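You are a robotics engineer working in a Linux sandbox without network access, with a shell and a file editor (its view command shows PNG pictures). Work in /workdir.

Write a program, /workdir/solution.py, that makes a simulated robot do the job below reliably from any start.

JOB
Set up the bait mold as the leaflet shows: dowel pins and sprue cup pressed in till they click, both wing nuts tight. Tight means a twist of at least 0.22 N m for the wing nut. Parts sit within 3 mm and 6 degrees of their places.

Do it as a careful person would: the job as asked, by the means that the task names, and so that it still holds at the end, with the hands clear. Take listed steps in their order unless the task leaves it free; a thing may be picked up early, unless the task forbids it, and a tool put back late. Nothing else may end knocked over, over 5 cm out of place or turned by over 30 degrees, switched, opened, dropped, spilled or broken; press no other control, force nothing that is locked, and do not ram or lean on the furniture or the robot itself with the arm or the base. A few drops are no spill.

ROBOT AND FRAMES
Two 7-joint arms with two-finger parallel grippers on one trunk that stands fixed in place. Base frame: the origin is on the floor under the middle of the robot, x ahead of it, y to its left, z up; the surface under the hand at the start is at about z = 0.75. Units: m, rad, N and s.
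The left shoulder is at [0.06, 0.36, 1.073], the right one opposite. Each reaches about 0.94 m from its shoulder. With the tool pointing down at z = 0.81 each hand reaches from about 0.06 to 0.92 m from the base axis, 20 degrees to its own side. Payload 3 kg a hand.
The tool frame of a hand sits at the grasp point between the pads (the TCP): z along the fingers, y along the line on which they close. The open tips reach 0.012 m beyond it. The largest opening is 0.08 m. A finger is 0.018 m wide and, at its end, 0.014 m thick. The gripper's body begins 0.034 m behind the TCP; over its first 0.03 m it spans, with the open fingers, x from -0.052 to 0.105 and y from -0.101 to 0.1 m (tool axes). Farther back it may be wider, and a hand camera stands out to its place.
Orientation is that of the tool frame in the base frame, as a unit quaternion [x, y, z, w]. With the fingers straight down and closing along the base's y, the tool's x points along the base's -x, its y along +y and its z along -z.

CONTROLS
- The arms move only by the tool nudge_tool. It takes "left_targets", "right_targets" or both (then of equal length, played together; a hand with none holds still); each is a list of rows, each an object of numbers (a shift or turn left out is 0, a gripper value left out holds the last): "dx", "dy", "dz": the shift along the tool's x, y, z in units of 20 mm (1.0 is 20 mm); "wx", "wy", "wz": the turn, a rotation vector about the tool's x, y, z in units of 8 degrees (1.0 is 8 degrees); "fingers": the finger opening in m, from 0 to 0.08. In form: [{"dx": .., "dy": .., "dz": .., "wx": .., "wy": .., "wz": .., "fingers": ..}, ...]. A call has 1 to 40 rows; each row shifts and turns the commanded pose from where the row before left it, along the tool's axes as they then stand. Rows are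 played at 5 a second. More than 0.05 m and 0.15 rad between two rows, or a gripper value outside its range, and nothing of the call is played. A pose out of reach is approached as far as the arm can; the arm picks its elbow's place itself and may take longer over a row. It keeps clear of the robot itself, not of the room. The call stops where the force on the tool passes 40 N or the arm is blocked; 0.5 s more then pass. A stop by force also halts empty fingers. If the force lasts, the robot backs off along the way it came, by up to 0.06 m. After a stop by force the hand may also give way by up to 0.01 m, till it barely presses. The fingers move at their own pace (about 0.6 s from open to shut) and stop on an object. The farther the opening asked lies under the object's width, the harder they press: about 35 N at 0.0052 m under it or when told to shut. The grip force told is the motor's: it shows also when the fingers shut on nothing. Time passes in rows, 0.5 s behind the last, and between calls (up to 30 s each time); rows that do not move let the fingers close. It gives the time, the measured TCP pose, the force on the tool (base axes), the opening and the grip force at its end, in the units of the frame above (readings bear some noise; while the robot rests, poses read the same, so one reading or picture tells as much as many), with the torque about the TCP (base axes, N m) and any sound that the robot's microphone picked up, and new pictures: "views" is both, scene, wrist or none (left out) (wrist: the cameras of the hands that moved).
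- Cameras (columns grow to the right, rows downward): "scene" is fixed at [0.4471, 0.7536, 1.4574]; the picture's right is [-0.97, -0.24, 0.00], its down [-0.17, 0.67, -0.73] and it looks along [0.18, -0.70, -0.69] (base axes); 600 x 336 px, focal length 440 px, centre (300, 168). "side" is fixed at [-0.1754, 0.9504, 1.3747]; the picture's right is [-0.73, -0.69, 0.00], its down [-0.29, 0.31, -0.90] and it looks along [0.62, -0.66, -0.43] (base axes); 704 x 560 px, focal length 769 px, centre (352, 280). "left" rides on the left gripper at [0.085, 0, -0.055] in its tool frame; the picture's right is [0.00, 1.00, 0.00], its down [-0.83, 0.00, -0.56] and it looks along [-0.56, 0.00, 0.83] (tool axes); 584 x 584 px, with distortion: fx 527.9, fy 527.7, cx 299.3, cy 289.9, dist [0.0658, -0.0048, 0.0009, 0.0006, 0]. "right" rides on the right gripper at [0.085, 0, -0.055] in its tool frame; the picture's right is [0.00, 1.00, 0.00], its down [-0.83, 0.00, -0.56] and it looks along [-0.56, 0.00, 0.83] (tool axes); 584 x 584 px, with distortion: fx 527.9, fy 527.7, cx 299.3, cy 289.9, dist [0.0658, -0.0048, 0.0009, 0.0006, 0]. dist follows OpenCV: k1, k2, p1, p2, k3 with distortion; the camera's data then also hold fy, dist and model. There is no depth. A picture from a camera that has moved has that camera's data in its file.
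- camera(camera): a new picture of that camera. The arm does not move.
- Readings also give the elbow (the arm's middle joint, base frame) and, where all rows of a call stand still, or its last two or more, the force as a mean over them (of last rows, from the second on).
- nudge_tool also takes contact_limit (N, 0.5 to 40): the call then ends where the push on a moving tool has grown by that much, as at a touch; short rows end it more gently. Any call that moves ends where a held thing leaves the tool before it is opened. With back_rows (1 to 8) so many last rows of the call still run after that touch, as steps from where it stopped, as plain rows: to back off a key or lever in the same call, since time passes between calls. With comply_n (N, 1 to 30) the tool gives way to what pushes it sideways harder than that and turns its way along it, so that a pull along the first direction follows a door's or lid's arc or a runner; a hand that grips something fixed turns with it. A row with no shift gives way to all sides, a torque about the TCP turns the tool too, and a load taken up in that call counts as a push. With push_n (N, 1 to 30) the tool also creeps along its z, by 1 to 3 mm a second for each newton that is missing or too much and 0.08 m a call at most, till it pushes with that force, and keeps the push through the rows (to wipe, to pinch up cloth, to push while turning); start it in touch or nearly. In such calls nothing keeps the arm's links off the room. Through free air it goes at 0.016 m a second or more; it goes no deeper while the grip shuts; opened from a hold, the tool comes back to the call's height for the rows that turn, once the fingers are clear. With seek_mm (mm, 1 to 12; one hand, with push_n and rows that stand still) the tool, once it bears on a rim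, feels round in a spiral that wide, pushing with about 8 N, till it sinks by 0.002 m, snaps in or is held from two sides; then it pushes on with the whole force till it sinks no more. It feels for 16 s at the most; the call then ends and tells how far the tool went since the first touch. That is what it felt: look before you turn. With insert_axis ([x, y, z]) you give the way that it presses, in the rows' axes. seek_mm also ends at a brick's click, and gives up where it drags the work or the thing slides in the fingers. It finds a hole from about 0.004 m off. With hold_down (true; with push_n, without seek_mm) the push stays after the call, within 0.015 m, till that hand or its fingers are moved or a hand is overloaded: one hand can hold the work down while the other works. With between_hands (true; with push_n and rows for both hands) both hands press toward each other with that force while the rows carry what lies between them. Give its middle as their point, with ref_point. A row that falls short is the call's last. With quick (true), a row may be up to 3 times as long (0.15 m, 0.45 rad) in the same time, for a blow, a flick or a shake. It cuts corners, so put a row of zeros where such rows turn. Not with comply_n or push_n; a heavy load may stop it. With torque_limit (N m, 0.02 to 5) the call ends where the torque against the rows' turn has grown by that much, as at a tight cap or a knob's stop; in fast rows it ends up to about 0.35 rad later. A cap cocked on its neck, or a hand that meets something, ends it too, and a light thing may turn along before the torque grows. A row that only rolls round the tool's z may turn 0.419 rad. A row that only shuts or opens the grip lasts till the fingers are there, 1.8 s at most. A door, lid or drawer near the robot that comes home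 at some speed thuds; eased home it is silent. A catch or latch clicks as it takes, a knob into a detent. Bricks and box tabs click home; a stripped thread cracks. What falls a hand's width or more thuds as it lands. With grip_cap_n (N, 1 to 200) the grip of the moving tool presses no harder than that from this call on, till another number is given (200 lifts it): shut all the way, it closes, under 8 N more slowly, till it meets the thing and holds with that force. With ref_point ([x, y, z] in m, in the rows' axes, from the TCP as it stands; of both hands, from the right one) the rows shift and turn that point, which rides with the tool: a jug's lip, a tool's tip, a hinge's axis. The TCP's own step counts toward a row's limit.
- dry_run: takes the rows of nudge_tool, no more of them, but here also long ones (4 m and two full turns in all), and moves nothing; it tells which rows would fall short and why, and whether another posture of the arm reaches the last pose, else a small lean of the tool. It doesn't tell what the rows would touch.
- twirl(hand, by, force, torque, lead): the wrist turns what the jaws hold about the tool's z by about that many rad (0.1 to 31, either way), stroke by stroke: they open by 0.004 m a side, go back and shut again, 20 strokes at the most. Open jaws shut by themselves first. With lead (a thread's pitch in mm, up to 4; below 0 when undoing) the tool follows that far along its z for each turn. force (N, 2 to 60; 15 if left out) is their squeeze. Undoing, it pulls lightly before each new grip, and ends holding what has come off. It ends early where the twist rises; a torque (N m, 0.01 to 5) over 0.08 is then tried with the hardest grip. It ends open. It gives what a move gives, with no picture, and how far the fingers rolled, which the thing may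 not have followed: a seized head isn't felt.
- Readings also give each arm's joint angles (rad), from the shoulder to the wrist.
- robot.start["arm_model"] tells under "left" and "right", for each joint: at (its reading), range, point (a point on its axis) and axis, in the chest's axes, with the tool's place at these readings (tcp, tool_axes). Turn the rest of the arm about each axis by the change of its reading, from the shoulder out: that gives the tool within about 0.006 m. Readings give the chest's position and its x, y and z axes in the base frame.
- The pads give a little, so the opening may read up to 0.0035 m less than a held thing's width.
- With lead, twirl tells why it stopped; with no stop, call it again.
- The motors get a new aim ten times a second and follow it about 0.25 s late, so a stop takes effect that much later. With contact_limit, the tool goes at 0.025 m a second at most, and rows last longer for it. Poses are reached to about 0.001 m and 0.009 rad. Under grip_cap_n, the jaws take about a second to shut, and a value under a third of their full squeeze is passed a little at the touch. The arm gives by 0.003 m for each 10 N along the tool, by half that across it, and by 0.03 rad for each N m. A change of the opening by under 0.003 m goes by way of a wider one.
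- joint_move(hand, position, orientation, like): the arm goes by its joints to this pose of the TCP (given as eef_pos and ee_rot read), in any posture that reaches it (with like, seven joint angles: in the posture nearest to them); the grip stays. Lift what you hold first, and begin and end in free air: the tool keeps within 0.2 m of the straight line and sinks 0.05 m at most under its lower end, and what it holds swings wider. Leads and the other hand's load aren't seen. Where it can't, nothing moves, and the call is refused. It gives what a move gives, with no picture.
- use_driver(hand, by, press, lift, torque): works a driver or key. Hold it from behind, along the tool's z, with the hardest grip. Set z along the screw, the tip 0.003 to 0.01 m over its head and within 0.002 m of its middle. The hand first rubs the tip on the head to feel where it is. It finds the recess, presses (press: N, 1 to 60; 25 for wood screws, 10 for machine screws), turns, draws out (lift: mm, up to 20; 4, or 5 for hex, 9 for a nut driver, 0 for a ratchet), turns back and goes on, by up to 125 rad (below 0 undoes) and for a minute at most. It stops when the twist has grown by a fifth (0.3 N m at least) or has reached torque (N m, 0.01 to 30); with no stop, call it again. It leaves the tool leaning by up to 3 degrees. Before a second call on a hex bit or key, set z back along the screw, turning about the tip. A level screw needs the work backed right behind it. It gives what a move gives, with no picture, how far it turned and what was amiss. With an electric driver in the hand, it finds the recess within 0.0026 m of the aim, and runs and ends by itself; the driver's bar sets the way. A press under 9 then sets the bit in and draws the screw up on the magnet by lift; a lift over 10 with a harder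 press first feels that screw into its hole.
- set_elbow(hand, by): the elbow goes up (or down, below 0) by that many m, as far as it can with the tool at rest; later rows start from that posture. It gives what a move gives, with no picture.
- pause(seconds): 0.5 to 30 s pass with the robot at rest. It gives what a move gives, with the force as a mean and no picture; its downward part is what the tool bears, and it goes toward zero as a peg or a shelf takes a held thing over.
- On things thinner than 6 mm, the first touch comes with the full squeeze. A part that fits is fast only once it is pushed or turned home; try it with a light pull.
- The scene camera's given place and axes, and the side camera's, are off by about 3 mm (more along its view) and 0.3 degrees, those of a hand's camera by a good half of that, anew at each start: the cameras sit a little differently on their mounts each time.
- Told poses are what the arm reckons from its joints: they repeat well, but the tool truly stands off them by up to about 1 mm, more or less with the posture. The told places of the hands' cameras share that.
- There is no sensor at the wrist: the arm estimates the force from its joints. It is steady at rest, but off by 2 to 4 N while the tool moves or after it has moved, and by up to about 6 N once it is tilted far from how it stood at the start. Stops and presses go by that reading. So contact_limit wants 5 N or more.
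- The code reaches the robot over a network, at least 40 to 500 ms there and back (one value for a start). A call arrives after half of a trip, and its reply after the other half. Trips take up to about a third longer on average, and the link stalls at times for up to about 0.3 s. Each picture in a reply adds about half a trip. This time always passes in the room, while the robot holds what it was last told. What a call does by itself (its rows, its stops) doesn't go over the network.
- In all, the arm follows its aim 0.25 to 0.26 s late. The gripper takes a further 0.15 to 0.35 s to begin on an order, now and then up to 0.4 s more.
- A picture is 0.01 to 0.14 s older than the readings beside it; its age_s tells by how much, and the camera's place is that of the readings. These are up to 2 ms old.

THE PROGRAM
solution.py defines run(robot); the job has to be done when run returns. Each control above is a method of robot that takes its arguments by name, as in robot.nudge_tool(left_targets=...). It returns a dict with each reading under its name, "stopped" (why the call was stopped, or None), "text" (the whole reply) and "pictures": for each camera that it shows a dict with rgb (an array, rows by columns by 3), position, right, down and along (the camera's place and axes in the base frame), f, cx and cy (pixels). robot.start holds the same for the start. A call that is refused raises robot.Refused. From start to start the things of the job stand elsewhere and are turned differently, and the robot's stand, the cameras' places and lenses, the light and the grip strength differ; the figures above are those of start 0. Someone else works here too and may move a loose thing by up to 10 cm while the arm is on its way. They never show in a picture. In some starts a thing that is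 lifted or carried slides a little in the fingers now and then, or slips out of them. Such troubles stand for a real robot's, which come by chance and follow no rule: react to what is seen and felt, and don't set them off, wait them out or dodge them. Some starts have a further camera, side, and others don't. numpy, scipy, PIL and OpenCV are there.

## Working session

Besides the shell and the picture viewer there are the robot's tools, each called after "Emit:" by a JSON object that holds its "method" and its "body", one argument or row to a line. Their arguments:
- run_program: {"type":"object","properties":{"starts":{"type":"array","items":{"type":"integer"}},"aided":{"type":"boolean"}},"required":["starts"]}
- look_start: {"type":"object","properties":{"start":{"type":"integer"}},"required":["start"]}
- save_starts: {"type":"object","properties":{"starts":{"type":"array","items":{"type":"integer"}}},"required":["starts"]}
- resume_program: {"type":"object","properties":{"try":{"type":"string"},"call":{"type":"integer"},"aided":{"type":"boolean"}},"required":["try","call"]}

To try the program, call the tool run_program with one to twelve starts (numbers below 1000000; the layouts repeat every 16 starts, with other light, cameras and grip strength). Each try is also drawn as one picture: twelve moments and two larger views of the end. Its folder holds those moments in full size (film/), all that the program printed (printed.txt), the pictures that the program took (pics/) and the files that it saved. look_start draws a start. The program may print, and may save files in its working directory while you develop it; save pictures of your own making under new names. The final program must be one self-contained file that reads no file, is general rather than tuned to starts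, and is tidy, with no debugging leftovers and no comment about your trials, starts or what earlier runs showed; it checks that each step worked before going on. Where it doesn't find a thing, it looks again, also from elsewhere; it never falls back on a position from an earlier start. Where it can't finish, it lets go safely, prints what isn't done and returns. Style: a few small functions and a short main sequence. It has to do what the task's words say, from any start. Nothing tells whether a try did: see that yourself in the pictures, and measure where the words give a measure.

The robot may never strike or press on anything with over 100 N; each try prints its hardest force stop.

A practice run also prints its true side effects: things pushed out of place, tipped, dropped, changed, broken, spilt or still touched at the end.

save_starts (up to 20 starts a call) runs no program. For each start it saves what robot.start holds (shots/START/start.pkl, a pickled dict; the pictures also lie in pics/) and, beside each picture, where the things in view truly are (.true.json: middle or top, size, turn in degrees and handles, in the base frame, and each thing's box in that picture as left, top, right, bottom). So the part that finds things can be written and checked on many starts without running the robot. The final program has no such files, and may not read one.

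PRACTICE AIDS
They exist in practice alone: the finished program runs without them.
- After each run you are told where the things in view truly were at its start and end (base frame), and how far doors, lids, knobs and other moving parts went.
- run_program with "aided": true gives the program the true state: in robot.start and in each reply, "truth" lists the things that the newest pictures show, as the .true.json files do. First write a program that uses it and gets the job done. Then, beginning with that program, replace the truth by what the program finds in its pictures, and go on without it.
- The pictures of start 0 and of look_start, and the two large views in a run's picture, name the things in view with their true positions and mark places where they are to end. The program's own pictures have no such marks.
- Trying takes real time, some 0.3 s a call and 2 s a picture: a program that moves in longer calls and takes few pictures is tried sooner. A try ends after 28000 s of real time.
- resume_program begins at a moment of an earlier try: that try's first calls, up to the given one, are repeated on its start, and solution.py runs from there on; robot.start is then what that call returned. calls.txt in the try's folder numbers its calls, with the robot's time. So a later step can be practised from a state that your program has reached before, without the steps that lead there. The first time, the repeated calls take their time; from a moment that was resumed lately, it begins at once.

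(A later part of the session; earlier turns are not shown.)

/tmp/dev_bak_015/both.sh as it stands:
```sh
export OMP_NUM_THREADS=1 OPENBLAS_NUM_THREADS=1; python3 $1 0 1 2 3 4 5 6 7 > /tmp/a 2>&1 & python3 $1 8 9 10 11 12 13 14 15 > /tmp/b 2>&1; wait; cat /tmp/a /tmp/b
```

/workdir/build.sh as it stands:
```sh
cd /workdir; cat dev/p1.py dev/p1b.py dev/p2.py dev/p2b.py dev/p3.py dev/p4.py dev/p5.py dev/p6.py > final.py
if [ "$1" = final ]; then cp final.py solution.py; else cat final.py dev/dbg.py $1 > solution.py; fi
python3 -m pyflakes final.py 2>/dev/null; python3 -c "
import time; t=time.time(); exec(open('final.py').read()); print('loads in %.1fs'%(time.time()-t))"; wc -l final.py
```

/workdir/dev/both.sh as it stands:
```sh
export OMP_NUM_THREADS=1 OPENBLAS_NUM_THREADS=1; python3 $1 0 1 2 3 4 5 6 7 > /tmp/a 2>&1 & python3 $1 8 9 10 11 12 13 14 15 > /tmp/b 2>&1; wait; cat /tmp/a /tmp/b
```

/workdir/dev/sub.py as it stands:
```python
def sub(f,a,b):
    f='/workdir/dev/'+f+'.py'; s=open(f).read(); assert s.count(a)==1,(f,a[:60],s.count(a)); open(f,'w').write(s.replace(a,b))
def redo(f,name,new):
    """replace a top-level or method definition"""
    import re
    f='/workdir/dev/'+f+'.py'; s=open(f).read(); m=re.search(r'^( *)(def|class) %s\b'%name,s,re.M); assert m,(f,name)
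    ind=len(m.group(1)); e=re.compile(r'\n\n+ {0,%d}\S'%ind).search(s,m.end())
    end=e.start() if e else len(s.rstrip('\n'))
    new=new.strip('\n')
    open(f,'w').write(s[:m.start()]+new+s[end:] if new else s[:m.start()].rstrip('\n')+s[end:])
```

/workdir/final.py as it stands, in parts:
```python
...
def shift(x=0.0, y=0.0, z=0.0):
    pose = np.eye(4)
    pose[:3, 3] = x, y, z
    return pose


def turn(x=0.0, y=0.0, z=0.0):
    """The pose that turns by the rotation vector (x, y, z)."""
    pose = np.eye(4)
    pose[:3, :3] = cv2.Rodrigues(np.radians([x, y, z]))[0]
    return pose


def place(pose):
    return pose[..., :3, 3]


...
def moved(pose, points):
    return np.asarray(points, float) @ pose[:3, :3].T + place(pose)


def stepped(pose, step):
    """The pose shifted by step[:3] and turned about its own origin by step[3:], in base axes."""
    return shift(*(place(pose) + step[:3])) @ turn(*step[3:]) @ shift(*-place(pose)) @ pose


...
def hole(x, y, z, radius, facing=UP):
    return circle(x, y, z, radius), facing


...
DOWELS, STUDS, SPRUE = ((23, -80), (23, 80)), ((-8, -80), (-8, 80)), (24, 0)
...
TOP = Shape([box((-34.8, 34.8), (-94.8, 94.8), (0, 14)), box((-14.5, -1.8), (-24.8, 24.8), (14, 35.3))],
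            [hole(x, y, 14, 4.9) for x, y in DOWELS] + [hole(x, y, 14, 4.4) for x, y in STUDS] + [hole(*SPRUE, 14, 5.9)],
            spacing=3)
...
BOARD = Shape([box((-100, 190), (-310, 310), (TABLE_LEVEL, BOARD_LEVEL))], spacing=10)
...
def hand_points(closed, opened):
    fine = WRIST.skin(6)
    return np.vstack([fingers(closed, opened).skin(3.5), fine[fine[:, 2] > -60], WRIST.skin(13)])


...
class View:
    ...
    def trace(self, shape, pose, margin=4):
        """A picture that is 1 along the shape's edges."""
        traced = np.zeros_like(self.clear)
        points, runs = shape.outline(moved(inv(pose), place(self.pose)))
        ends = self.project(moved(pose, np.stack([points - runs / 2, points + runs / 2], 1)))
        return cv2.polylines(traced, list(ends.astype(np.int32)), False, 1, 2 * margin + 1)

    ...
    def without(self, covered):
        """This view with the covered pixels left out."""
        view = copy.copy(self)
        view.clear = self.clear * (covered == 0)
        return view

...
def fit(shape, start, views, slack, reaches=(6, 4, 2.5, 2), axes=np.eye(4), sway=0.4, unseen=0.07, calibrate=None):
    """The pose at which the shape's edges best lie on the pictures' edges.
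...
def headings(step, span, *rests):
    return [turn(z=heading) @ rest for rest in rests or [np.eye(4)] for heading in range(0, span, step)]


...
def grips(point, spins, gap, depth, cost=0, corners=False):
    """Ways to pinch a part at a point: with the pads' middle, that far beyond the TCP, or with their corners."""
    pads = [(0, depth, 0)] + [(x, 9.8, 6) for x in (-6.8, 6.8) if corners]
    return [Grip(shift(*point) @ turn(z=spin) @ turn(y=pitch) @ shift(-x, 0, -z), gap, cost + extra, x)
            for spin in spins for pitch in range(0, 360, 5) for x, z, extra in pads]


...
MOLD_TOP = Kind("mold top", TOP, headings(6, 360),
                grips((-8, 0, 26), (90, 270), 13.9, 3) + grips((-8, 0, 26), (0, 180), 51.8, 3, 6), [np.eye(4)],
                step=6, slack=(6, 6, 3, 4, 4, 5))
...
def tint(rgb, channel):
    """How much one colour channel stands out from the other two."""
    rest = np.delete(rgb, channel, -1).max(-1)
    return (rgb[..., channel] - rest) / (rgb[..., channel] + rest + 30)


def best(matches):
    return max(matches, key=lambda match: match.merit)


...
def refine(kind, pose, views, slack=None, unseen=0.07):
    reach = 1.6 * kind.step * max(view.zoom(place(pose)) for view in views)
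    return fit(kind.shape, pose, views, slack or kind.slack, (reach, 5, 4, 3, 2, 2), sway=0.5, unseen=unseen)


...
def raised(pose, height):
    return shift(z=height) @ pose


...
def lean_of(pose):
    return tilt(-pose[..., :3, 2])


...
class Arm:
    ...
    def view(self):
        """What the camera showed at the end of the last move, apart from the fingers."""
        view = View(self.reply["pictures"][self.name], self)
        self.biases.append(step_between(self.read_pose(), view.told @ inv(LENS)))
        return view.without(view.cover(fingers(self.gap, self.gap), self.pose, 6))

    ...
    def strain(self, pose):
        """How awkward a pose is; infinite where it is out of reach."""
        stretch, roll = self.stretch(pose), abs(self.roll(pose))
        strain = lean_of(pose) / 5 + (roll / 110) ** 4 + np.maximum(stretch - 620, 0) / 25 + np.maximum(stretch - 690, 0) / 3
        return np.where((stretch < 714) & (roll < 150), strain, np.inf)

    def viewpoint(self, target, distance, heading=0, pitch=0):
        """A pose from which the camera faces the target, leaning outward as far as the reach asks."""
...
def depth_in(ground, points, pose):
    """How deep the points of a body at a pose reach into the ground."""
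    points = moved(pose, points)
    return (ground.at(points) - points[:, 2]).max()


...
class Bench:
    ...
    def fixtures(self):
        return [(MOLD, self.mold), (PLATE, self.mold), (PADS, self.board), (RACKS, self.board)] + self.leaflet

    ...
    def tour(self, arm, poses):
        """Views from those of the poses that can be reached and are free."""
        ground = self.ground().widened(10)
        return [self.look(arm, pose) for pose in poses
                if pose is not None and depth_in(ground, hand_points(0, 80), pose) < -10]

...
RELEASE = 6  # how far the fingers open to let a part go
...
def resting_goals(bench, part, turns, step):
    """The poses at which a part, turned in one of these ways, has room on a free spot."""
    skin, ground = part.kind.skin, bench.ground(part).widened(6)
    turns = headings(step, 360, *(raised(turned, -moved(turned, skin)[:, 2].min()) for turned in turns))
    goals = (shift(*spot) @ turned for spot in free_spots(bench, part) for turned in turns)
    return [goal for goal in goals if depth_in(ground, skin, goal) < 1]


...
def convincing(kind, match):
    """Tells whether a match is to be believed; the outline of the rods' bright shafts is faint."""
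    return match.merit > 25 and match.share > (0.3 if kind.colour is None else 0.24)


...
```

```bash
cd /workdir; awk 'length>120 {print FILENAME": "FNR": "length": "$0}' dev/p1.py dev/p1b.py dev/p2.py dev/p2b.py dev/p3.py dev/p4.py dev/p5.py dev/p6.py
```

```text
dev/p1b.py: 32: 121:             [hole(x, y, 14, 4.9) for x, y in DOWELS] + [hole(x, y, 14, 4.4) for x, y in STUDS] + [hole(*SPRUE, 14, 5.9)],
dev/p1b.py: 44: 126:     return Shape([box((x - long, x + long), (y - wide, y + wide), (-26, top)) for x, y, long, wide, top in sizes], spacing=10)
dev/p2.py: 182: 124:     weak, strong = np.transpose([np.linalg.eigvalsh((normals.T * evidence * (owner == i)) @ normals) for i in range(count)])
dev/p2b.py: 22: 124:     def __init__(self, name, shape, rests, holds, spins, topples=1, step=2.5, slack=(4, 4, 0.3, 0.7, 0.7, 10), colour=None):
dev/p2b.py: 36: 127:                 [grip for off in (0, -11, 11) for grip in grips((0, 0, 7), (2.5 * off, 180 + 2.5 * off), 14.3, 8, abs(off) / 3)
dev/p3.py: 91: 125:         strain = lean_of(pose) / 5 + (roll / 110) ** 4 + np.maximum(stretch - 620, 0) / 25 + np.maximum(stretch - 690, 0) / 3
dev/p4.py: 53: 126:         return view.without(sum(blot(*thing, margin) for thing in self.fixtures()) + view.trace(BOARD, self.board, margin + 1)
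dev/p4.py: 148: 124:             close = self.tour(arm, [arm.viewpoint(target, distance, -arm.side * heading, pitch) for distance, heading, pitch
dev/p5.py: 31: 124:     totals = np.array([(likes + arm.strain(picks) + arm.strain(raised(picks, 60)) + 3 * (arm is not bench.working))[:, None]
dev/p5.py: 37: 122:         if np.isfinite(totals[side, hold, goal]) and depth_in(ground, hand_points(grip.gap, grip.gap + RELEASE), put) < 0:
dev/p5.py: 95: 121:     goals = resting_goals(bench, part, [shift(*-place(part.pose)) @ part.pose, *(turn(x=x) for x in (98, -98, 125))], 30)
dev/p5.py: 102: 124:     points = np.vstack([moved(part.pose @ grip.pose, hand_points(grip.gap, plan.opening)), moved(plan.goal, part.kind.skin),
dev/p6.py: 45: 122:         return sorted((part for part in bench.loose if part.kind is kind), key=lambda part: norm(place(part.pose) - near))
dev/p6.py: 67: 123:     match = best(refine(part.kind, stepped(part.pose, [0, 0, 0, 0, 0, heading]), views, (2, 2, 0.1, 0.2, 0.2, 3), unseen=0)
dev/p6.py: 133: 122:     steady = fit(kind.shape, arm.pose @ held, views, (0.5, 0.2, 0.7, 0.3, 0.7, 1.5), (8, 5, 4, 3, 2.5), arm.pose, 0.02, 0)
dev/p6.py: 239: 122:     starts = [bench.mold @ raised(shift(*seat.spot), rise) @ turned for rise in (0, 4, 8) for turned in headings(15, 180)]
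dev/p6.py: 300: 124:     return (tint(colours, kind.colour) > 0.08).mean() < 0.35 or (match.share > 0.4 and norm(place(match.pose - home)) > 2.5)
dev/p6.py: 317: 122:     if not convincing(MOLD_TOP, match) or abs(moved(inv(bench.mold) @ match.pose, TOP.corners) - TOP.corners).max() > 2.5:
```

```bash
cd /workdir; python3 - <<'EOF'
exec(open('/workdir/dev/sub.py').read())
sub('p1b','''            [hole(x, y, 14, 4.9) for x, y in DOWELS] + [hole(x, y, 14, 4.4) for x, y in STUDS] + [hole(*SPRUE, 14, 5.9)],
            spacing=3)''','''            [hole(x, y, 14, 4.9) for x, y in DOWELS] + [hole(x, y, 14, 4.4) for x, y in STUDS]
            + [hole(*SPRUE, 14, 5.9)], spacing=3)''')
sub('p1b','''for x, y, long, wide, top in sizes], spacing=10)''','''for x, y, long, wide, top in sizes],
                 spacing=10)''')
sub('p2','''    weak, strong = np.transpose([np.linalg.eigvalsh((normals.T * evidence * (owner == i)) @ normals) for i in range(count)])''',
'''    weak, strong = np.linalg.eigvalsh([(normals.T * evidence * (owner == i)) @ normals for i in range(count)]).T''')
sub('p2b','''step=2.5, slack=(4, 4, 0.3, 0.7, 0.7, 10), colour=None):''','''step=2.5, slack=(4, 4, 0.3, 0.7, 0.7, 10),
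                 colour=None):''')
sub('p2b','''                [grip for off in (0, -11, 11) for grip in grips((0, 0, 7), (2.5 * off, 180 + 2.5 * off), 14.3, 8, abs(off) / 3)
''','''                [grip for off in (0, -11, 11)
                 for grip in grips((0, 0, 7), (2.5 * off, 180 + 2.5 * off), 14.3, 8, abs(off) / 3)
''')
sub('p3','''        strain = lean_of(pose) / 5 + (roll / 110) ** 4 + np.maximum(stretch - 620, 0) / 25 + np.maximum(stretch - 690, 0) / 3
        return np.where((stretch < 714) & (roll < 150), strain, np.inf)''','''        reaching = np.maximum(stretch - 620, 0) / 25 + np.maximum(stretch - 690, 0) / 3
        return np.where((stretch < 714) & (roll < 150), lean_of(pose) / 5 + (roll / 110) ** 4 + reaching, np.inf)''')
sub('p4','''        return view.without(sum(blot(*thing, margin) for thing in self.fixtures()) + view.trace(BOARD, self.board, margin + 1)
''','''        return view.without(view.trace(BOARD, self.board, margin + 1)
                            + sum(blot(*thing, margin) for thing in self.fixtures())
''')
sub('p4','''            close = self.tour(arm, [arm.viewpoint(target, distance, -arm.side * heading, pitch) for distance, heading, pitch
                                    in ((210, 0, 0), (170, 90, 0), (210, 180, 0), (190, 120, -25))])''','''            aspects = (210, 0, 0), (170, 90, 0), (210, 180, 0), (190, 120, -25)
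            close = self.tour(arm, [arm.viewpoint(target, distance, -arm.side * heading, pitch)
                                    for distance, heading, pitch in aspects])''')
sub('p5','''    totals = np.array([(likes + arm.strain(picks) + arm.strain(raised(picks, 60)) + 3 * (arm is not bench.working))[:, None]
                       + arm.strain(puts) + arm.strain(raised(puts, 60)) + costs for arm in bench.arms])''','''    totals = np.array([(likes + arm.strain(picks) + arm.strain(raised(picks, 60)))[:, None] + costs
                       + arm.strain(puts) + arm.strain(raised(puts, 60)) + 3 * (arm is not bench.working)
                       for arm in bench.arms])''')
sub('p5','''        if np.isfinite(totals[side, hold, goal]) and depth_in(ground, hand_points(grip.gap, grip.gap + RELEASE), put) < 0:''','''        hand = hand_points(grip.gap, grip.gap + RELEASE)
        if np.isfinite(totals[side, hold, goal]) and depth_in(ground, hand, put) < 0:''')
sub('p5','''    goals = resting_goals(bench, part, [shift(*-place(part.pose)) @ part.pose, *(turn(x=x) for x in (98, -98, 125))], 30)''','''    turns = [shift(*-place(part.pose)) @ part.pose] + [turn(x=x) for x in (98, -98, 125)]
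    goals = resting_goals(bench, part, turns, 30)''')
sub('p5','''    points = np.vstack([moved(part.pose @ grip.pose, hand_points(grip.gap, plan.opening)), moved(plan.goal, part.kind.skin),
                        moved(plan.goal @ grip.pose, hand_points(grip.gap, grip.gap + RELEASE))])''','''    points = np.vstack([moved(part.pose @ grip.pose, hand_points(grip.gap, plan.opening)),
                        moved(plan.goal @ grip.pose, hand_points(grip.gap, grip.gap + RELEASE)),
                        moved(plan.goal, part.kind.skin)])''')
sub('p6','''        return sorted((part for part in bench.loose if part.kind is kind), key=lambda part: norm(place(part.pose) - near))''','''        parts = [part for part in bench.loose if part.kind is kind]
        return sorted(parts, key=lambda part: norm(place(part.pose) - near))''')
sub('p6','''    match = best(refine(part.kind, stepped(part.pose, [0, 0, 0, 0, 0, heading]), views, (2, 2, 0.1, 0.2, 0.2, 3), unseen=0)
                 for heading in (0, -4, 4))''','''    starts = [stepped(part.pose, [0, 0, 0, 0, 0, heading]) for heading in (0, -4, 4)]
    match = best(refine(part.kind, start, views, (2, 2, 0.1, 0.2, 0.2, 3), unseen=0) for start in starts)''')
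sub('p6','''    steady = fit(kind.shape, arm.pose @ held, views, (0.5, 0.2, 0.7, 0.3, 0.7, 1.5), (8, 5, 4, 3, 2.5), arm.pose, 0.02, 0)''','''    steady = fit(kind.shape, arm.pose @ held, views, (0.5, 0.2, 0.7, 0.3, 0.7, 1.5), (8, 5, 4, 3, 2.5),
                 arm.pose, 0.02, 0)''')
sub('p6','''    starts = [bench.mold @ raised(shift(*seat.spot), rise) @ turned for rise in (0, 4, 8) for turned in headings(15, 180)]''','''    starts = [bench.mold @ raised(shift(*seat.spot), rise) @ turned
              for rise in (0, 4, 8) for turned in headings(15, 180)]''')
sub('p6','''    return (tint(colours, kind.colour) > 0.08).mean() < 0.35 or (match.share > 0.4 and norm(place(match.pose - home)) > 2.5)''','''    beside = match.share > 0.4 and norm(place(match.pose - home)) > 2.5
    return beside or (tint(colours, kind.colour) > 0.08).mean() < 0.35''')
sub('p6','''    if not convincing(MOLD_TOP, match) or abs(moved(inv(bench.mold) @ match.pose, TOP.corners) - TOP.corners).max() > 2.5:''','''    off = moved(inv(bench.mold) @ match.pose, TOP.corners) - TOP.corners
    if not convincing(MOLD_TOP, match) or abs(off).max() > 2.5:''')
EOF
bash build.sh; awk 'length>120' final.py | wc -l; bash dev/both.sh dev/plan.py > /tmp/plan_after2.txt 2>&1; diff <(sort -n /tmp/plan_after.txt) <(sort -n /tmp/plan_after2.txt) && echo same; df -h /workdir | tail -1
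```

```text
loads in 1.1s
1488 final.py
0
same
/dev/vda        252G  4.0G   78G   5% /
```

Emit:
{"method": "run_program", "body": {
  "starts": [100,101,102,103,104,105,106,107]
}}

```text
start 100: the program ran to its end; ended at 1034 s after 472 calls; force stops 0; side effects: none; picture: runs/024_start100/film.png
truly, at the start (base frame, m): thick core rod middle [0.688, 0.134, 0.777], turned -90.0 degrees; thin core rod middle [0.688, 0.178, 0.776], turned -90.0 degrees; thin core rod middle [0.688, 0.046, 0.776], turned -90.0 degrees; thick core rod middle [0.688, 0.09, 0.777], turned -90.0 degrees; mold top middle [0.849, -0.053, 0.784], turned -91.0 degrees; dowel pin middle [0.716, -0.423, 0.762], turned -122.0 degrees; dowel pin middle [0.572, -0.065, 0.762], turned 156.0 degrees; wing nut middle [0.56, -0.378, 0.757], turned 93.0 degrees; wing nut middle [0.819, -0.269, 0.771], turned 137.0 degrees; sprue cup middle [0.788, -0.365, 0.774], turned 98.0 degrees; bait mold middle [0.691, -0.1, 0.786], turned -90.0 degrees; mold work board middle [0.733, -0.1, 0.762], turned -90.0 degrees
truly, at the end (base frame, m): thick core rod middle [0.669, -0.047, 0.786], turned -90.0 degrees; thin core rod middle [0.669, -0.082, 0.786], turned -90.0 degrees; thin core rod middle [0.669, -0.116, 0.786], turned -90.0 degrees; thick core rod middle [0.668, -0.149, 0.786], turned -90.0 degrees; mold top middle [0.689, -0.098, 0.804], turned -90.0 degrees; dowel pin middle [0.712, -0.019, 0.786], turned -125.0 degrees; dowel pin middle [0.711, -0.179, 0.786], turned 155.0 degrees; wing nut middle [0.681, -0.019, 0.811], turned -60.0 degrees; wing nut middle [0.68, -0.179, 0.811], turned -160.0 degrees; sprue cup middle [0.713, -0.098, 0.804], turned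 53.0 degrees
right wing nut: the wing nut is not where it was
left wing nut: the wing nut slipped out of the fingers
The mold is set up.
clock 1034.3 calls 472 pics 90 MB 338

start 101: the program ran to its end; ended at 1127 s after 470 calls; force stops 0; side effects: none; picture: runs/024_start101/film.png
truly, at the start (base frame, m): thick core rod middle [0.538, 0.334, 0.777], turned -90.0 degrees; thin core rod middle [0.538, 0.378, 0.776], turned -90.0 degrees; thin core rod middle [0.538, 0.246, 0.776], turned -90.0 degrees; thick core rod middle [0.538, 0.29, 0.777], turned -90.0 degrees; mold top middle [0.687, 0.123, 0.786], turned -84.0 degrees; dowel pin middle [0.609, 0.242, 0.772], turned -118.0 degrees; dowel pin middle [0.424, 0.092, 0.762], turned -24.0 degrees; wing nut middle [0.457, -0.004, 0.771], turned 123.0 degrees; wing nut middle [0.54, -0.236, 0.757], turned -179.0 degrees; sprue cup middle [0.587, -0.131, 0.774], turned 143.0 degrees; bait mold middle [0.541, 0.1, 0.786], turned -90.0 degrees; mold work board middle [0.583, 0.1, 0.762], turned -90.0 degrees; leaflet middle [0.892, 0.218, 0.883], turned -101.0 degrees
truly, at the end (base frame, m): thick core rod middle [0.517, 0.151, 0.786], turned -90.0 degrees; thin core rod middle [0.518, 0.116, 0.786], turned -90.0 degrees; thin core rod middle [0.518, 0.083, 0.786], turned -91.0 degrees; thick core rod middle [0.517, 0.049, 0.786], turned -90.0 degrees; mold top middle [0.537, 0.099, 0.804], turned -90.0 degrees; dowel pin middle [0.56, 0.18, 0.785], turned -115.0 degrees; dowel pin middle [0.561, 0.02, 0.785], turned -10.0 degrees; wing nut middle [0.53, 0.019, 0.811], turned 148.0 degrees; wing nut middle [0.529, 0.179, 0.811], turned -131.0 degrees; sprue cup middle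 [0.561, 0.099, 0.804], turned 71.0 degrees
The mold is set up.
clock 1127.3 calls 470 pics 80 MB 345

start 102: the program ran to its end; ended at 1031 s after 436 calls; force stops 0; side effects: none; picture: runs/024_start102/film.png
truly, at the start (base frame, m): thick core rod middle [0.588, 0.334, 0.777], turned -90.0 degrees; thin core rod middle [0.588, 0.378, 0.776], turned -90.0 degrees; thin core rod middle [0.588, 0.246, 0.776], turned -90.0 degrees; thick core rod middle [0.588, 0.29, 0.777], turned -90.0 degrees; mold top middle [0.728, 0.1, 0.786], turned -90.0 degrees; dowel pin middle [0.801, -0.062, 0.762], turned -124.0 degrees; dowel pin middle [0.483, 0.169, 0.762], turned 100.0 degrees; wing nut middle [0.639, -0.114, 0.771], turned -95.0 degrees; wing nut middle [0.445, -0.052, 0.761], turned -43.0 degrees; sprue cup middle [0.455, 0.098, 0.764], turned -177.0 degrees; bait mold middle [0.591, 0.1, 0.786], turned -90.0 degrees; mold work board middle [0.633, 0.1, 0.762], turned -90.0 degrees
truly, at the end (base frame, m): thick core rod middle [0.568, 0.151, 0.786], turned -90.0 degrees; thin core rod middle [0.568, 0.117, 0.786], turned -89.0 degrees; thin core rod middle [0.568, 0.084, 0.786], turned -91.0 degrees; thick core rod middle [0.568, 0.05, 0.786], turned -90.0 degrees; mold top middle [0.588, 0.1, 0.804], turned -90.0 degrees; dowel pin middle [0.611, 0.181, 0.785], turned -104.0 degrees; dowel pin middle [0.611, 0.021, 0.785], turned 57.0 degrees; wing nut middle [0.58, 0.021, 0.811], turned -149.0 degrees; wing nut middle [0.58, 0.181, 0.811], turned -104.0 degrees; sprue cup middle [0.612, 0.101, 0.804], turned -167.0 degrees
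The mold is set up.
clock 1030.6 calls 436 pics 74 MB 337

start 103: the program ran to its end; ended at 958 s after 434 calls; force stops 0; side effects: none; picture: runs/024_start103/film.png
truly, at the start (base frame, m): thick core rod middle [0.688, 0.184, 0.777], turned -90.0 degrees; thin core rod middle [0.688, 0.228, 0.776], turned -90.0 degrees; thin core rod middle [0.688, 0.096, 0.776], turned -90.0 degrees; thick core rod middle [0.688, 0.14, 0.777], turned -90.0 degrees; mold top middle [0.828, -0.05, 0.786], turned -90.0 degrees; dowel pin middle [0.595, -0.003, 0.772], turned 126.0 degrees; dowel pin middle [0.689, -0.347, 0.772], turned 157.0 degrees; wing nut middle [0.771, -0.273, 0.771], turned -147.0 degrees; wing nut middle [0.829, -0.286, 0.771], turned 42.0 degrees; sprue cup middle [0.864, -0.233, 0.774], turned 4.0 degrees; bait mold middle [0.691, -0.05, 0.786], turned -90.0 degrees; mold work board middle [0.733, -0.05, 0.762], turned -90.0 degrees
truly, at the end (base frame, m): thick core rod middle [0.666, 0.0, 0.786], turned -91.0 degrees; thin core rod middle [0.666, -0.034, 0.786], turned -90.0 degrees; thin core rod middle [0.666, -0.068, 0.786], turned -90.0 degrees; thick core rod middle [0.666, -0.102, 0.786], turned -90.0 degrees; mold top middle [0.686, -0.051, 0.804], turned -90.0 degrees; dowel pin middle [0.709, -0.131, 0.786], turned 87.0 degrees; dowel pin middle [0.709, 0.029, 0.786], turned 151.0 degrees; wing nut middle [0.678, -0.131, 0.811], turned -163.0 degrees; wing nut middle [0.678, 0.029, 0.811], turned 32.0 degrees; sprue cup middle [0.71, -0.052, 0.804], turned 5.0 degrees
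right wing nut: the wing nut slipped out of the fingers
The mold is set up.
clock 957.6 calls 434 pics 78 MB 335

start 104: the program ran to its end; ended at 1239 s after 530 calls; force stops 0; side effects: none; picture: runs/024_start104/film.png
truly, at the start (base frame, m): thick core rod middle [0.638, 0.334, 0.777], turned -90.0 degrees; thin core rod middle [0.638, 0.378, 0.776], turned -90.0 degrees; thin core rod middle [0.638, 0.246, 0.776], turned -90.0 degrees; thick core rod middle [0.638, 0.29, 0.777], turned -90.0 degrees; mold top middle [0.743, -0.182, 0.778], turned 11.0 degrees; dowel pin middle [0.842, 0.125, 0.755], turned 94.0 degrees; dowel pin middle [0.738, -0.109, 0.772], turned -34.0 degrees; wing nut middle [0.5, 0.075, 0.761], turned 81.0 degrees; wing nut middle [0.85, -0.056, 0.756], turned -111.0 degrees; sprue cup middle [0.723, -0.003, 0.774], turned -29.0 degrees; bait mold middle [0.641, 0.1, 0.786], turned -90.0 degrees; mold work board middle [0.683, 0.1, 0.762], turned -90.0 degrees
truly, at the end (base frame, m): thick core rod middle [0.616, 0.151, 0.786], turned -89.0 degrees; thin core rod middle [0.616, 0.117, 0.786], turned -89.0 degrees; thin core rod middle [0.617, 0.083, 0.786], turned -90.0 degrees; thick core rod middle [0.617, 0.049, 0.786], turned -89.0 degrees; mold top middle [0.636, 0.1, 0.804], turned -89.0 degrees; dowel pin middle [0.658, 0.181, 0.785], turned -14.0 degrees; dowel pin middle [0.66, 0.021, 0.785], turned 16.0 degrees; wing nut middle [0.629, 0.02, 0.811], turned -31.0 degrees; wing nut middle [0.627, 0.18, 0.811], turned -89.0 degrees; sprue cup middle [0.66, 0.101, 0.804], turned 3.0 degrees
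The mold is set up.
clock 1239.1 calls 530 pics 90 MB 333

start 105: the program ran to its end; ended at 994 s after 453 calls; force stops 0; side effects: none; picture: runs/024_start105/film.png
truly, at the start (base frame, m): thick core rod middle [0.588, 0.234, 0.777], turned -90.0 degrees; thin core rod middle [0.588, 0.278, 0.776], turned -90.0 degrees; thin core rod middle [0.588, 0.146, 0.776], turned -90.0 degrees; thick core rod middle [0.588, 0.19, 0.777], turned -90.0 degrees; mold top middle [0.728, 0.0, 0.786], turned -90.0 degrees; dowel pin middle [0.457, 0.015, 0.762], turned -63.0 degrees; dowel pin middle [0.589, -0.325, 0.762], turned 112.0 degrees; wing nut middle [0.581, -0.16, 0.771], turned 61.0 degrees; wing nut middle [0.685, -0.3, 0.771], turned -113.0 degrees; sprue cup middle [0.661, -0.146, 0.774], turned 144.0 degrees; bait mold middle [0.591, 0.0, 0.786], turned -90.0 degrees; mold work board middle [0.633, 0.0, 0.762], turned -90.0 degrees
truly, at the end (base frame, m): thick core rod middle [0.569, 0.051, 0.786], turned -90.0 degrees; thin core rod middle [0.569, 0.017, 0.786], turned -90.0 degrees; thin core rod middle [0.569, -0.017, 0.786], turned -90.0 degrees; thick core rod middle [0.569, -0.051, 0.786], turned -90.0 degrees; mold top middle [0.59, 0.001, 0.804], turned -90.0 degrees; dowel pin middle [0.612, -0.079, 0.786], turned -57.0 degrees; dowel pin middle [0.612, 0.081, 0.786], turned 120.0 degrees; wing nut middle [0.581, -0.079, 0.811], turned 34.0 degrees; wing nut middle [0.581, 0.081, 0.811], turned -132.0 degrees; sprue cup middle [0.614, 0.001, 0.804], turned 158.0 degrees
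left wing nut: the wing nut slipped out of the fingers
The mold is set up.
clock 993.7 calls 453 pics 82 MB 348

start 106: the program ran to its end; ended at 950 s after 455 calls; force stops 0; side effects: none; picture: runs/024_start106/film.png
truly, at the start (base frame, m): thick core rod middle [0.688, 0.234, 0.777], turned -90.0 degrees; thin core rod middle [0.688, 0.278, 0.776], turned -90.0 degrees; thin core rod middle [0.688, 0.146, 0.776], turned -90.0 degrees; thick core rod middle [0.688, 0.19, 0.777], turned -90.0 degrees; mold top middle [0.8, 0.11, 0.784], turned 82.0 degrees; dowel pin middle [0.786, -0.281, 0.772], turned 111.0 degrees; dowel pin middle [0.684, -0.231, 0.772], turned -113.0 degrees; wing nut middle [0.542, -0.23, 0.761], turned 127.0 degrees; wing nut middle [0.542, 0.02, 0.761], turned -20.0 degrees; sprue cup middle [0.689, -0.285, 0.774], turned -139.0 degrees; bait mold middle [0.691, 0.0, 0.786], turned -90.0 degrees; mold work board middle [0.733, 0.0, 0.762], turned -90.0 degrees
truly, at the end (base frame, m): thick core rod middle [0.669, 0.052, 0.786], turned -90.0 degrees; thin core rod middle [0.669, 0.018, 0.786], turned -89.0 degrees; thin core rod middle [0.669, -0.016, 0.786], turned -91.0 degrees; thick core rod middle [0.668, -0.05, 0.786], turned -90.0 degrees; mold top middle [0.689, 0.001, 0.804], turned -90.0 degrees; dowel pin middle [0.712, 0.081, 0.785], turned -96.0 degrees; dowel pin middle [0.712, -0.079, 0.785], turned -119.0 degrees; wing nut middle [0.681, 0.081, 0.811], turned 32.0 degrees; wing nut middle [0.681, -0.079, 0.811], turned -150.0 degrees; sprue cup middle [0.713, 0.001, 0.804], turned 144.0 degrees
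left dowel pin: the dowel pin slipped out of the fingers
The mold is set up.
clock 949.7 calls 455 pics 81 MB 346

start 107: the program ran to its end; ended at 1073 s after 413 calls; force stops 0; side effects: none; picture: runs/024_start107/film.png
truly, at the start (base frame, m): thick core rod middle [0.688, 0.284, 0.777], turned -90.0 degrees; thin core rod middle [0.688, 0.328, 0.776], turned -90.0 degrees; thin core rod middle [0.688, 0.196, 0.776], turned -90.0 degrees; thick core rod middle [0.688, 0.24, 0.777], turned -90.0 degrees; mold top middle [0.838, 0.208, 0.782], turned 80.0 degrees; dowel pin middle [0.887, -0.039, 0.762], turned -137.0 degrees; dowel pin middle [0.565, -0.111, 0.762], turned 125.0 degrees; wing nut middle [0.711, -0.281, 0.761], turned 8.0 degrees; wing nut middle [0.594, 0.027, 0.771], turned 154.0 degrees; sprue cup middle [0.542, -0.057, 0.764], turned 57.0 degrees; bait mold middle [0.691, 0.05, 0.786], turned -90.0 degrees; mold work board middle [0.733, 0.05, 0.762], turned -90.0 degrees
truly, at the end (base frame, m): thick core rod middle [0.667, 0.101, 0.786], turned -90.0 degrees; thin core rod middle [0.667, 0.067, 0.786], turned -89.0 degrees; thin core rod middle [0.668, 0.033, 0.786], turned -89.0 degrees; thick core rod middle [0.668, -0.001, 0.786], turned -90.0 degrees; mold top middle [0.687, 0.051, 0.804], turned -90.0 degrees; dowel pin middle [0.71, 0.131, 0.785], turned 144.0 degrees; dowel pin middle [0.711, -0.029, 0.785], turned 156.0 degrees; wing nut middle [0.678, 0.131, 0.811], turned -84.0 degrees; wing nut middle [0.68, -0.029, 0.811], turned 65.0 degrees; sprue cup middle [0.711, 0.051, 0.804], turned 104.0 degrees
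The mold is set up.
clock 1073.1 calls 413 pics 76 MB 343
```

```bash
cd /workdir; for d in runs/024*; do echo "$d snaps $(grep -c snap $d/log.txt) steps: $(grep -E 'r step|l step|nut_on_stud' $d/log.txt | sed -E 's/.*Tz ([-0-9.]+).*/\1/; s/.*in mold \[.* ([0-9.]+) *\].*/(\1)/' | tr '\n' ' ')"; done; for s in 100 103 105 106; do echo == $s; grep -B8 -A5 "TROUBLE.*slipped" runs/024_start$s/log.txt | cut -c1-200; done
```

```text
runs/024_start100 snaps 3 steps: (21.9) 0.66 0.52 0.78 (14.1) (21.7) 0.35 0.63 0.58 0.68 0.94 (13.9) 
runs/024_start101 snaps 3 steps: (21.5) 0.38 0.53 0.67 (13.9) (21.7) 0.3 0.19 0.33 0.2 0.26 0.17 0.18 0.29 0.23 0.47 0.4 0.63 0.61 0.76 (14.1) 
runs/024_start102 snaps 3 steps: (22.1) 0.01 0.4 0.35 0.47 (14.5) (22.2) 0.13 0.1 0.1 0.21 0.16 0.1 0.21 0.04 0.28 0.43 0.62 0.63 0.84 (14.3) 
runs/024_start103 snaps 3 steps: (22.5) 0.43 0.51 0.8 (14.8) (21.8) 0.36 0.55 0.67 0.85 (14.2) 
runs/024_start104 snaps 3 steps: (21.7) 0.27 0.34 0.46 0.59 0.76 (14.1) (21.8) 0.39 0.47 0.58 (14.2) 
runs/024_start105 snaps 3 steps: (22.1) 0.31 0.65 0.8 (14.3) (21.5) 0.47 0.58 0.74 (13.3) 
runs/024_start106 snaps 3 steps: (21.8) 0.24 0.36 0.41 0.52 0.64 (14.3) (21.6) 0.17 0.46 0.51 0.68 (14.2) 
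runs/024_start107 snaps 3 steps: (22.) 0.48 0.59 0.54 0.76 (14.5) (21.7) 0.28 0.38 0.58 0.61 0.69 (14.5) 
== 100
 754.5 c337  choose wing nut -> None 
 754.5 c337  choose wing nut -> None 
 754.5 c339  choose wing nut -> right gap 38 open 56 pick lean 44 head -87; put lean 28 head 66 goal [ 743.9 -253.5  762.5] t28 y165 
 762.7 c340  refine e75 m288/0.58 [ 782.8 -213.   767.1] t99 y1 d[-0.5  0.2  0.  -0.1  0.  -0. ] 
 770.0 c347      r {'contact_limit': 6} z781.3 F [-0.1, 0.8, 1.1] Tz 0.19 gap 0.0557  
 772.6 c348      r {'contact_limit': 6} z776.0 F [0.8, 0.3, 2.1] Tz 0.23 gap 0.0557  stopped in row 10 (right hand): the force on the tool changed by as mu
 775.2 c350  pick_up gap 38.0 
 781.3 c351      r {} z805.8 F [1.0, -0.3, -0.3] Tz 0.31 gap 0.0  stopped in row 27 (right hand): the held thing left the tool; the commanded pose is now the measured one
 781.3 c351  TROUBLE the wing nut slipped out of the fingers
 783.2 c353  ===== left wing nut
 796.8 c356  search 
        wing nut m382/0.58 [ 739.5 -248.6  758.7] t0 y12 (13s)
 812.8 c357  second_thoughts wing nut 1v e76 m142/0.45 [ 739.6 -248.7  758.8] t1 y11 d[ 0.1 -0.1  0.1 -0.1 -0.5 -4.4]  
 817.1 c358  second_thoughts wing nut 2v e77 m318/0.47 [ 739.7 -248.6  758.9] t0 y11 d[ 0.1  0.   0.2  0.3 -0.4 -3.8]  
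== 103
 495.4 c211  check e58 m2220/0.72 [687.3 -50.6 784.5] t0 y-0 d[-1.3 -0.8 -0.4 -0.  -0.1 -0.4] 
 495.4 c211  ===== right wing nut
 499.8 c212  second_thoughts wing nut 1v e59 m200/0.56 [ 771.4 -272.9  758.5] t1 y33 d[-0.4  0.3  0.2  0.3 -0.5  2.8]  
 504.3 c213  second_thoughts wing nut 2v e60 m392/0.55 [ 771.5 -273.   758.6] t1 y33 d[-0.3  0.1  0.3  0.4 -0.7  2.9]  
 504.3 c215  choose wing nut -> right gap 14 open 32 pick lean 1 head 33; put lean 0 head 60 goal [ 680.8 -129.8  806.4] t0 y60 
 509.6 c216  refine e61 m186/0.52 [ 772.  -272.6  758.6] t1 y33 d[ 0.4  0.5  0.  -0.1  0.1  0.4] 
 517.9 c224      r {'contact_limit': 6} z777.0 F [2.2, -0.9, 1.4] Tz 0.19 gap 0.0319  
 520.2 c225      r {'contact_limit': 6} z772.5 F [1.4, -2.4, 2.2] Tz 0.25 gap 0.0319  stopped in row 8 (right hand): the force on the tool changed by as muc
 522.8 c227  TROUBLE the wing nut slipped out of the fingers
 523.6 c228      r {} z803.1 F [2.1, 0.2, 2.0] Tz 0.07 gap 0.0  stopped in row 1 (right hand): the held thing left the tool; the commanded pose is now the measured one
 524.6 c229  ===== right wing nut
 537.4 c232  search 
        wing nut m395/0.59 [ 771.7 -272.9  758.3] t0 y33 (10s)
 551.0 c233  second_thoughts wing nut 1v e62 m172/0.51 [ 771.3 -272.7  758.5] t0 y33 d[-0.4  0.2  0.2  0.3 -0.3  2.6]  
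== 105
 706.5 c311  second_thoughts wing nut 1v e72 m209/0.58 [ 684.4 -299.7  758.9] t0 y67 d[-0.2  0.4  0.2 -0.2 -0.  -8. ]  
 711.1 c312  second_thoughts wing nut 2v e73 m408/0.58 [ 684.4 -299.7  759.1] t0 y67 d[-0.1  0.4  0.3  0.3 -0.3 -7.7]  
 711.1 c314  choose wing nut -> right gap 14 open 32 pick lean 0 head 67; put lean 0 head 90 goal [579.5  80.3 806.7] t0 y90 
 715.1 c315  refine e74 m225/0.58 [ 684.1 -300.   759.1] t0 y69 d[-0.3 -0.3  0.   0.   0.  -2.8] 
 722.7 c322      r {'contact_limit': 6} z778.7 F [0.6, -0.3, -0.4] Tz 0.23 gap 0.0328  
 725.7 c323      r {'contact_limit': 6} z772.1 F [0.2, -0.6, -0.5] Tz 0.23 gap 0.0328  stopped in row 11 (right hand): the force on the tool changed by as mu
 728.7 c325  pick_up gap 13.6 
 730.9 c326      r {} z843.8 F [0.1, -0.3, 0.4] Tz 0.04 gap 0.0  stopped in row 8 (right hand): the held thing left the tool; the commanded pose is now the measured one
 730.9 c326  TROUBLE the wing nut slipped out of the fingers
 733.0 c328  ===== left wing nut
 746.8 c331  search 
        wing nut m299/0.57 [ 683.9 -300.1  758.7] t0 y66 (10s)
 759.9 c332  second_thoughts wing nut 1v e75 m197/0.57 [ 683.5 -299.8  758.9] t0 y66 d[-0.4  0.3  0.2  0.  -0.1  5.7]  
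 764.5 c333  second_thoughts wing nut 2v e76 m401/0.58 [ 683.5 -299.8  759. ] t1 y66 d[-0.5  0.3  0.3  0.5 -0.2 -9.1]  
== 106
 152.8 c52       r {'contact_limit': 15} z809.6 F [-1.5, -0.1, 2.4] Tz -0.05 gap 0.0 snap stopped in row 20 (right hand): the force on the tool changed by as mu
 154.2 c53   ===== left dowel pin
 158.2 c54   second_thoughts dowel pin 1v e10 m36/0.36 [ 786.1 -280.3  771.3] t0 y-0 d[ 0.1 -0.   0.   0.2 -0.4 -0.2]  
 162.5 c55   second_thoughts dowel pin 2v e11 m121/0.47 [ 786.  -280.4  771.3] t0 y2 d[ 0.1 -0.1  0.   0.4 -0.2  2.2]  
 162.5 c57   choose dowel pin -> right gap 8 open 26 pick lean 5 head 17; put lean 5 head 45 goal [710.9  80.1 790.2] t0 y30 
 167.9 c58   refine e12 m119/0.54 [ 785.7 -280.5  771.3] t0 y2 d[-0.4 -0.1  0.  -0.  -0.1 -0.5] 
 174.3 c64       r {'contact_limit': 6} z790.2 F [-0.3, -0.1, 2.1] Tz 0.03 gap 0.026  
 175.7 c65       r {'contact_limit': 6} z787.1 F [0.5, -1.9, 2.9] Tz 0.02 gap 0.026  
 178.0 c67   TROUBLE the dowel pin slipped out of the fingers
 178.9 c68       r {} z816.1 F [1.0, -2.6, 1.6] Tz -0.12 gap 0.0  stopped in row 1 (right hand): the held thing left the tool; the commanded pose is now the measured one
 180.1 c69   ===== left dowel pin
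 192.6 c72   search 
        dowel pin m138/0.52 [ 781.1 -268.8  763.6] t90 y18 (8s)
 203.6 c73   second_thoughts dowel pin 1v e13 m34/0.34 [ 781.9 -268.6  763.6] t90 y19 d[ 0.7  0.2 -0.1 -0.2 -0.1  3.6]  
```

View /workdir/runs/024_start104/film.png

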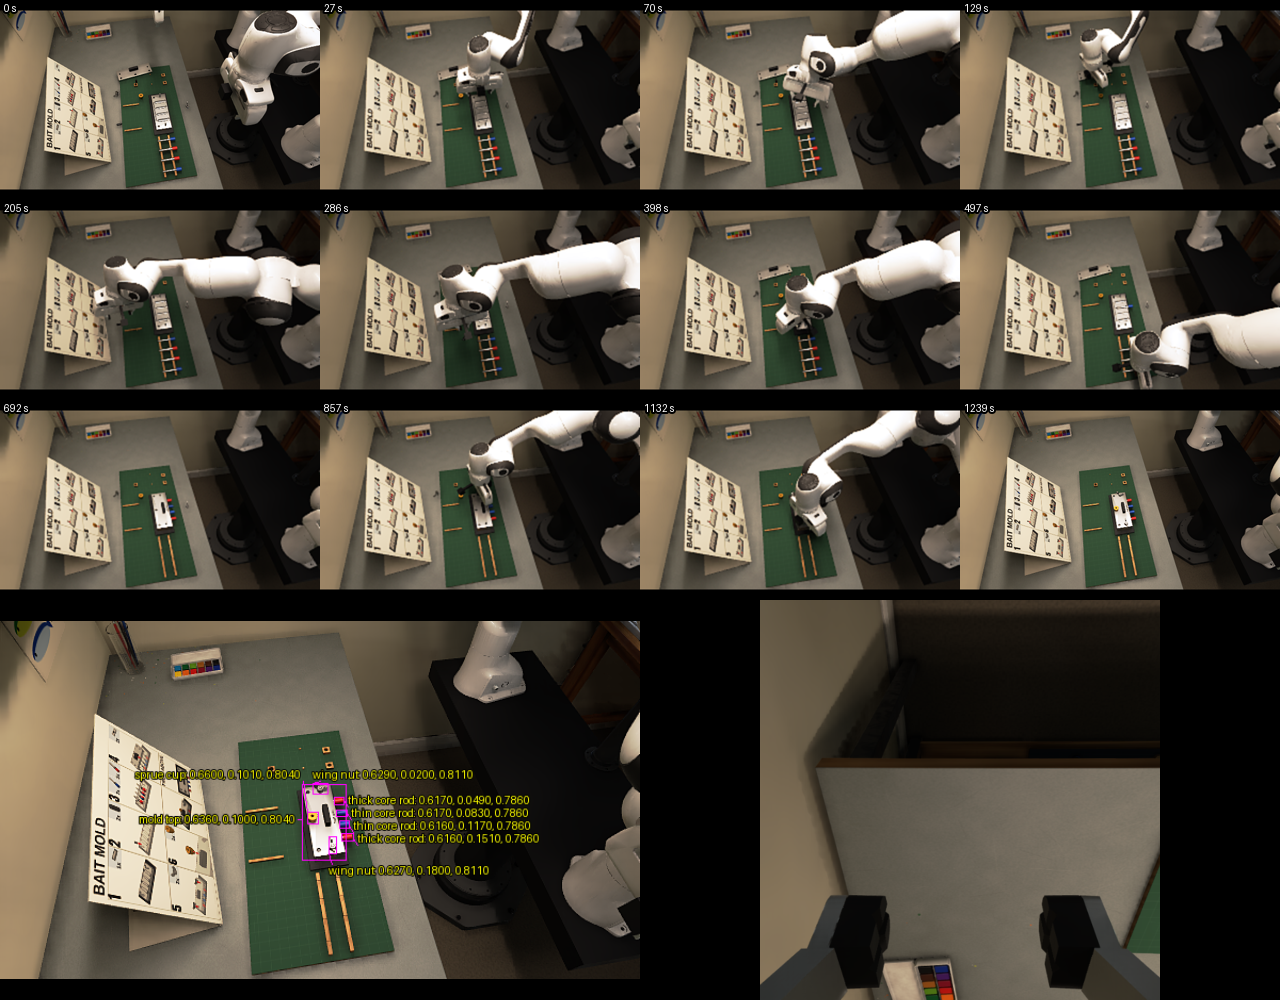

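```bash
cd /workdir; for s in 100 103 104 107 105; do echo == $s; grep -E "=====|measure_mold|calibrate|seek_mm" runs/024_start$s/log.txt | sed -E 's/^.*===== (.*)/\n\1:/; s/^.*(measure_mold|calibrate) .*m[0-9]+\/[0-9.]+ \[ *([-0-9.]+) +([-0-9.]+) +([-0-9.]+) *\] t[0-9]+ y([-0-9]+).*/(\2 \3 y\5)/; s/^.*seek_mm.*/SEEK/' | tr '\n' ' ' | sed -E 's/  ([a-z])/\n\1/g'; echo; done
```

```text
== 100
(687.7 -99.5 y-0) (688.3 -98.5 y0)
right dowel pin: (688.1 -99.7 y-0) (688. -99.6 y-0)
left dowel pin: (687.7 -99.6 y0) (687.6 -99.5 y-0)
right thin core rod: (688.3 -99.7 y-0) (687.7 -99.7 y-0)
left thin core rod: (688.3 -98.2 y0) (688.2 -98.3 y0)
right thick core rod: (688.2 -98.3 y0) (688.1 -98.3 y0)
left thick core rod: (688.3 -98.3 y0) (688.2 -98.3 y-0)
mold top: (687.8 -99.5 y-0) SEEK
right wing nut:
right wing nut: (688.5 -98.8 y-0) (688.5 -98.8 y-0) (688.7 -98.3 y-0)
left wing nut:
left wing nut: (688. -98.6 y-0) (688.4 -98.1 y-0) (688.6 -97.5 y-0)
sprue cup: (688.8 -98.2 y-0) (688.9 -97.1 y-0) 
== 103
(688.5 -50.2 y0) (687.6 -51. y-0)
right dowel pin: (688.1 -50.2 y0) (688.2 -49.9 y0)
left dowel pin: (688.4 -49.9 y0) (688.4 -50.1 y0)
right thin core rod: (687.6 -50.7 y-0) (687.7 -51. y-0)
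left thin core rod: (687.3 -51. y-0) (687.5 -50.7 y0)
right thick core rod: (687.3 -50.9 y0) SEEK (687.6 -50.8 y-0)
left thick core rod: (687.4 -51.3 y-0) SEEK (687.4 -51.1 y-0)
mold top: (688.6 -49.8 y0) SEEK
right wing nut:
right wing nut: (687.1 -50.6 y-0) (686.9 -50.5 y-0) (686.8 -51.4 y-0)
left wing nut: (686.3 -51.2 y-1) (686.1 -51.1 y-1) (685.8 -51.6 y-0)
sprue cup: (686.4 -51.6 y-0) (686.3 -52.3 y0) 
== 104
(638.1 99.7 y0) (638.2 100.8 y-0)
right dowel pin: (638. 99.6 y-0) SEEK (638. 99.7 y-0)
left dowel pin: (638.1 100.9 y-0) (638.2 100.9 y-0)
right thin core rod: (638.3 100.8 y-0) SEEK (638.2 100.8 y-0)
left thin core rod: (638.2 101.1 y-0) (638.2 100.9 y-0)
right thick core rod: (638.1 100.8 y-0) SEEK (638.1 101. y-0)
left thick core rod: (637.9 100.9 y-0) SEEK (635.8 101.5 y1)
mold top: (635.9 100.6 y1)
right wing nut: (636. 101.8 y1) (636.2 101.4 y1) (636.1 100.7 y1)
left wing nut: (636. 100.5 y0) SEEK (636.1 101.3 y1) (636. 101.3 y1)
sprue cup: (636.3 101.6 y1) SEEK (636. 101.9 y1) 
== 107
(687.8 50.3 y0) (687.7 48.9 y-0)
right dowel pin: (687.7 50.5 y0) (687.8 50.5 y0)
left dowel pin: (688.3 50.4 y0) (688.1 48.6 y-0)
right thin core rod: (688. 48.7 y0) (688.2 48.8 y0)
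left thin core rod: (688.4 48.8 y-0) (688.2 48.9 y0)
right thick core rod: (688.1 48.7 y0) SEEK (688. 48.7 y0)
left thick core rod: (688. 48.6 y0) SEEK (687.8 48.4 y0)
mold top: (687.8 49. y0)
right wing nut: (687.7 48.4 y0) (687.4 48.7 y0) (687.4 48.6 y0)
left wing nut: (687.6 49.7 y0) (686.9 48.7 y0) (687.2 49.5 y0)
sprue cup: (686.6 49.7 y0) (686.4 49.4 y0) 
== 105
(587.2 -0.1 y0) (588.2 0.6 y-0)
right dowel pin: (588.1 0.7 y0) (588.2 0.9 y-0)
left dowel pin: (587.4 -0.5 y0) SEEK (587.3 -0.4 y-0)
right thin core rod: (588. 1.1 y-0) (588.1 0.8 y-0)
left thin core rod: (588.2 1. y-0) (588.4 0.9 y0)
right thick core rod: (587.9 1.2 y-0) (588.2 0.8 y0)
left thick core rod: (588. 0.5 y-0) (588. 0.8 y-0)
mold top: (588.4 0.5 y0) SEEK
right wing nut: (587.7 0.4 y0) (587.8 0.2 y0) (587.8 0.3 y0)
left wing nut:
left wing nut: (588. 0.1 y-0) SEEK (588. 0.4 y-0) (588.4 0.5 y-0)
sprue cup: (588.5 0.7 y0) SEEK (588.5 0.8 y-0) 
```

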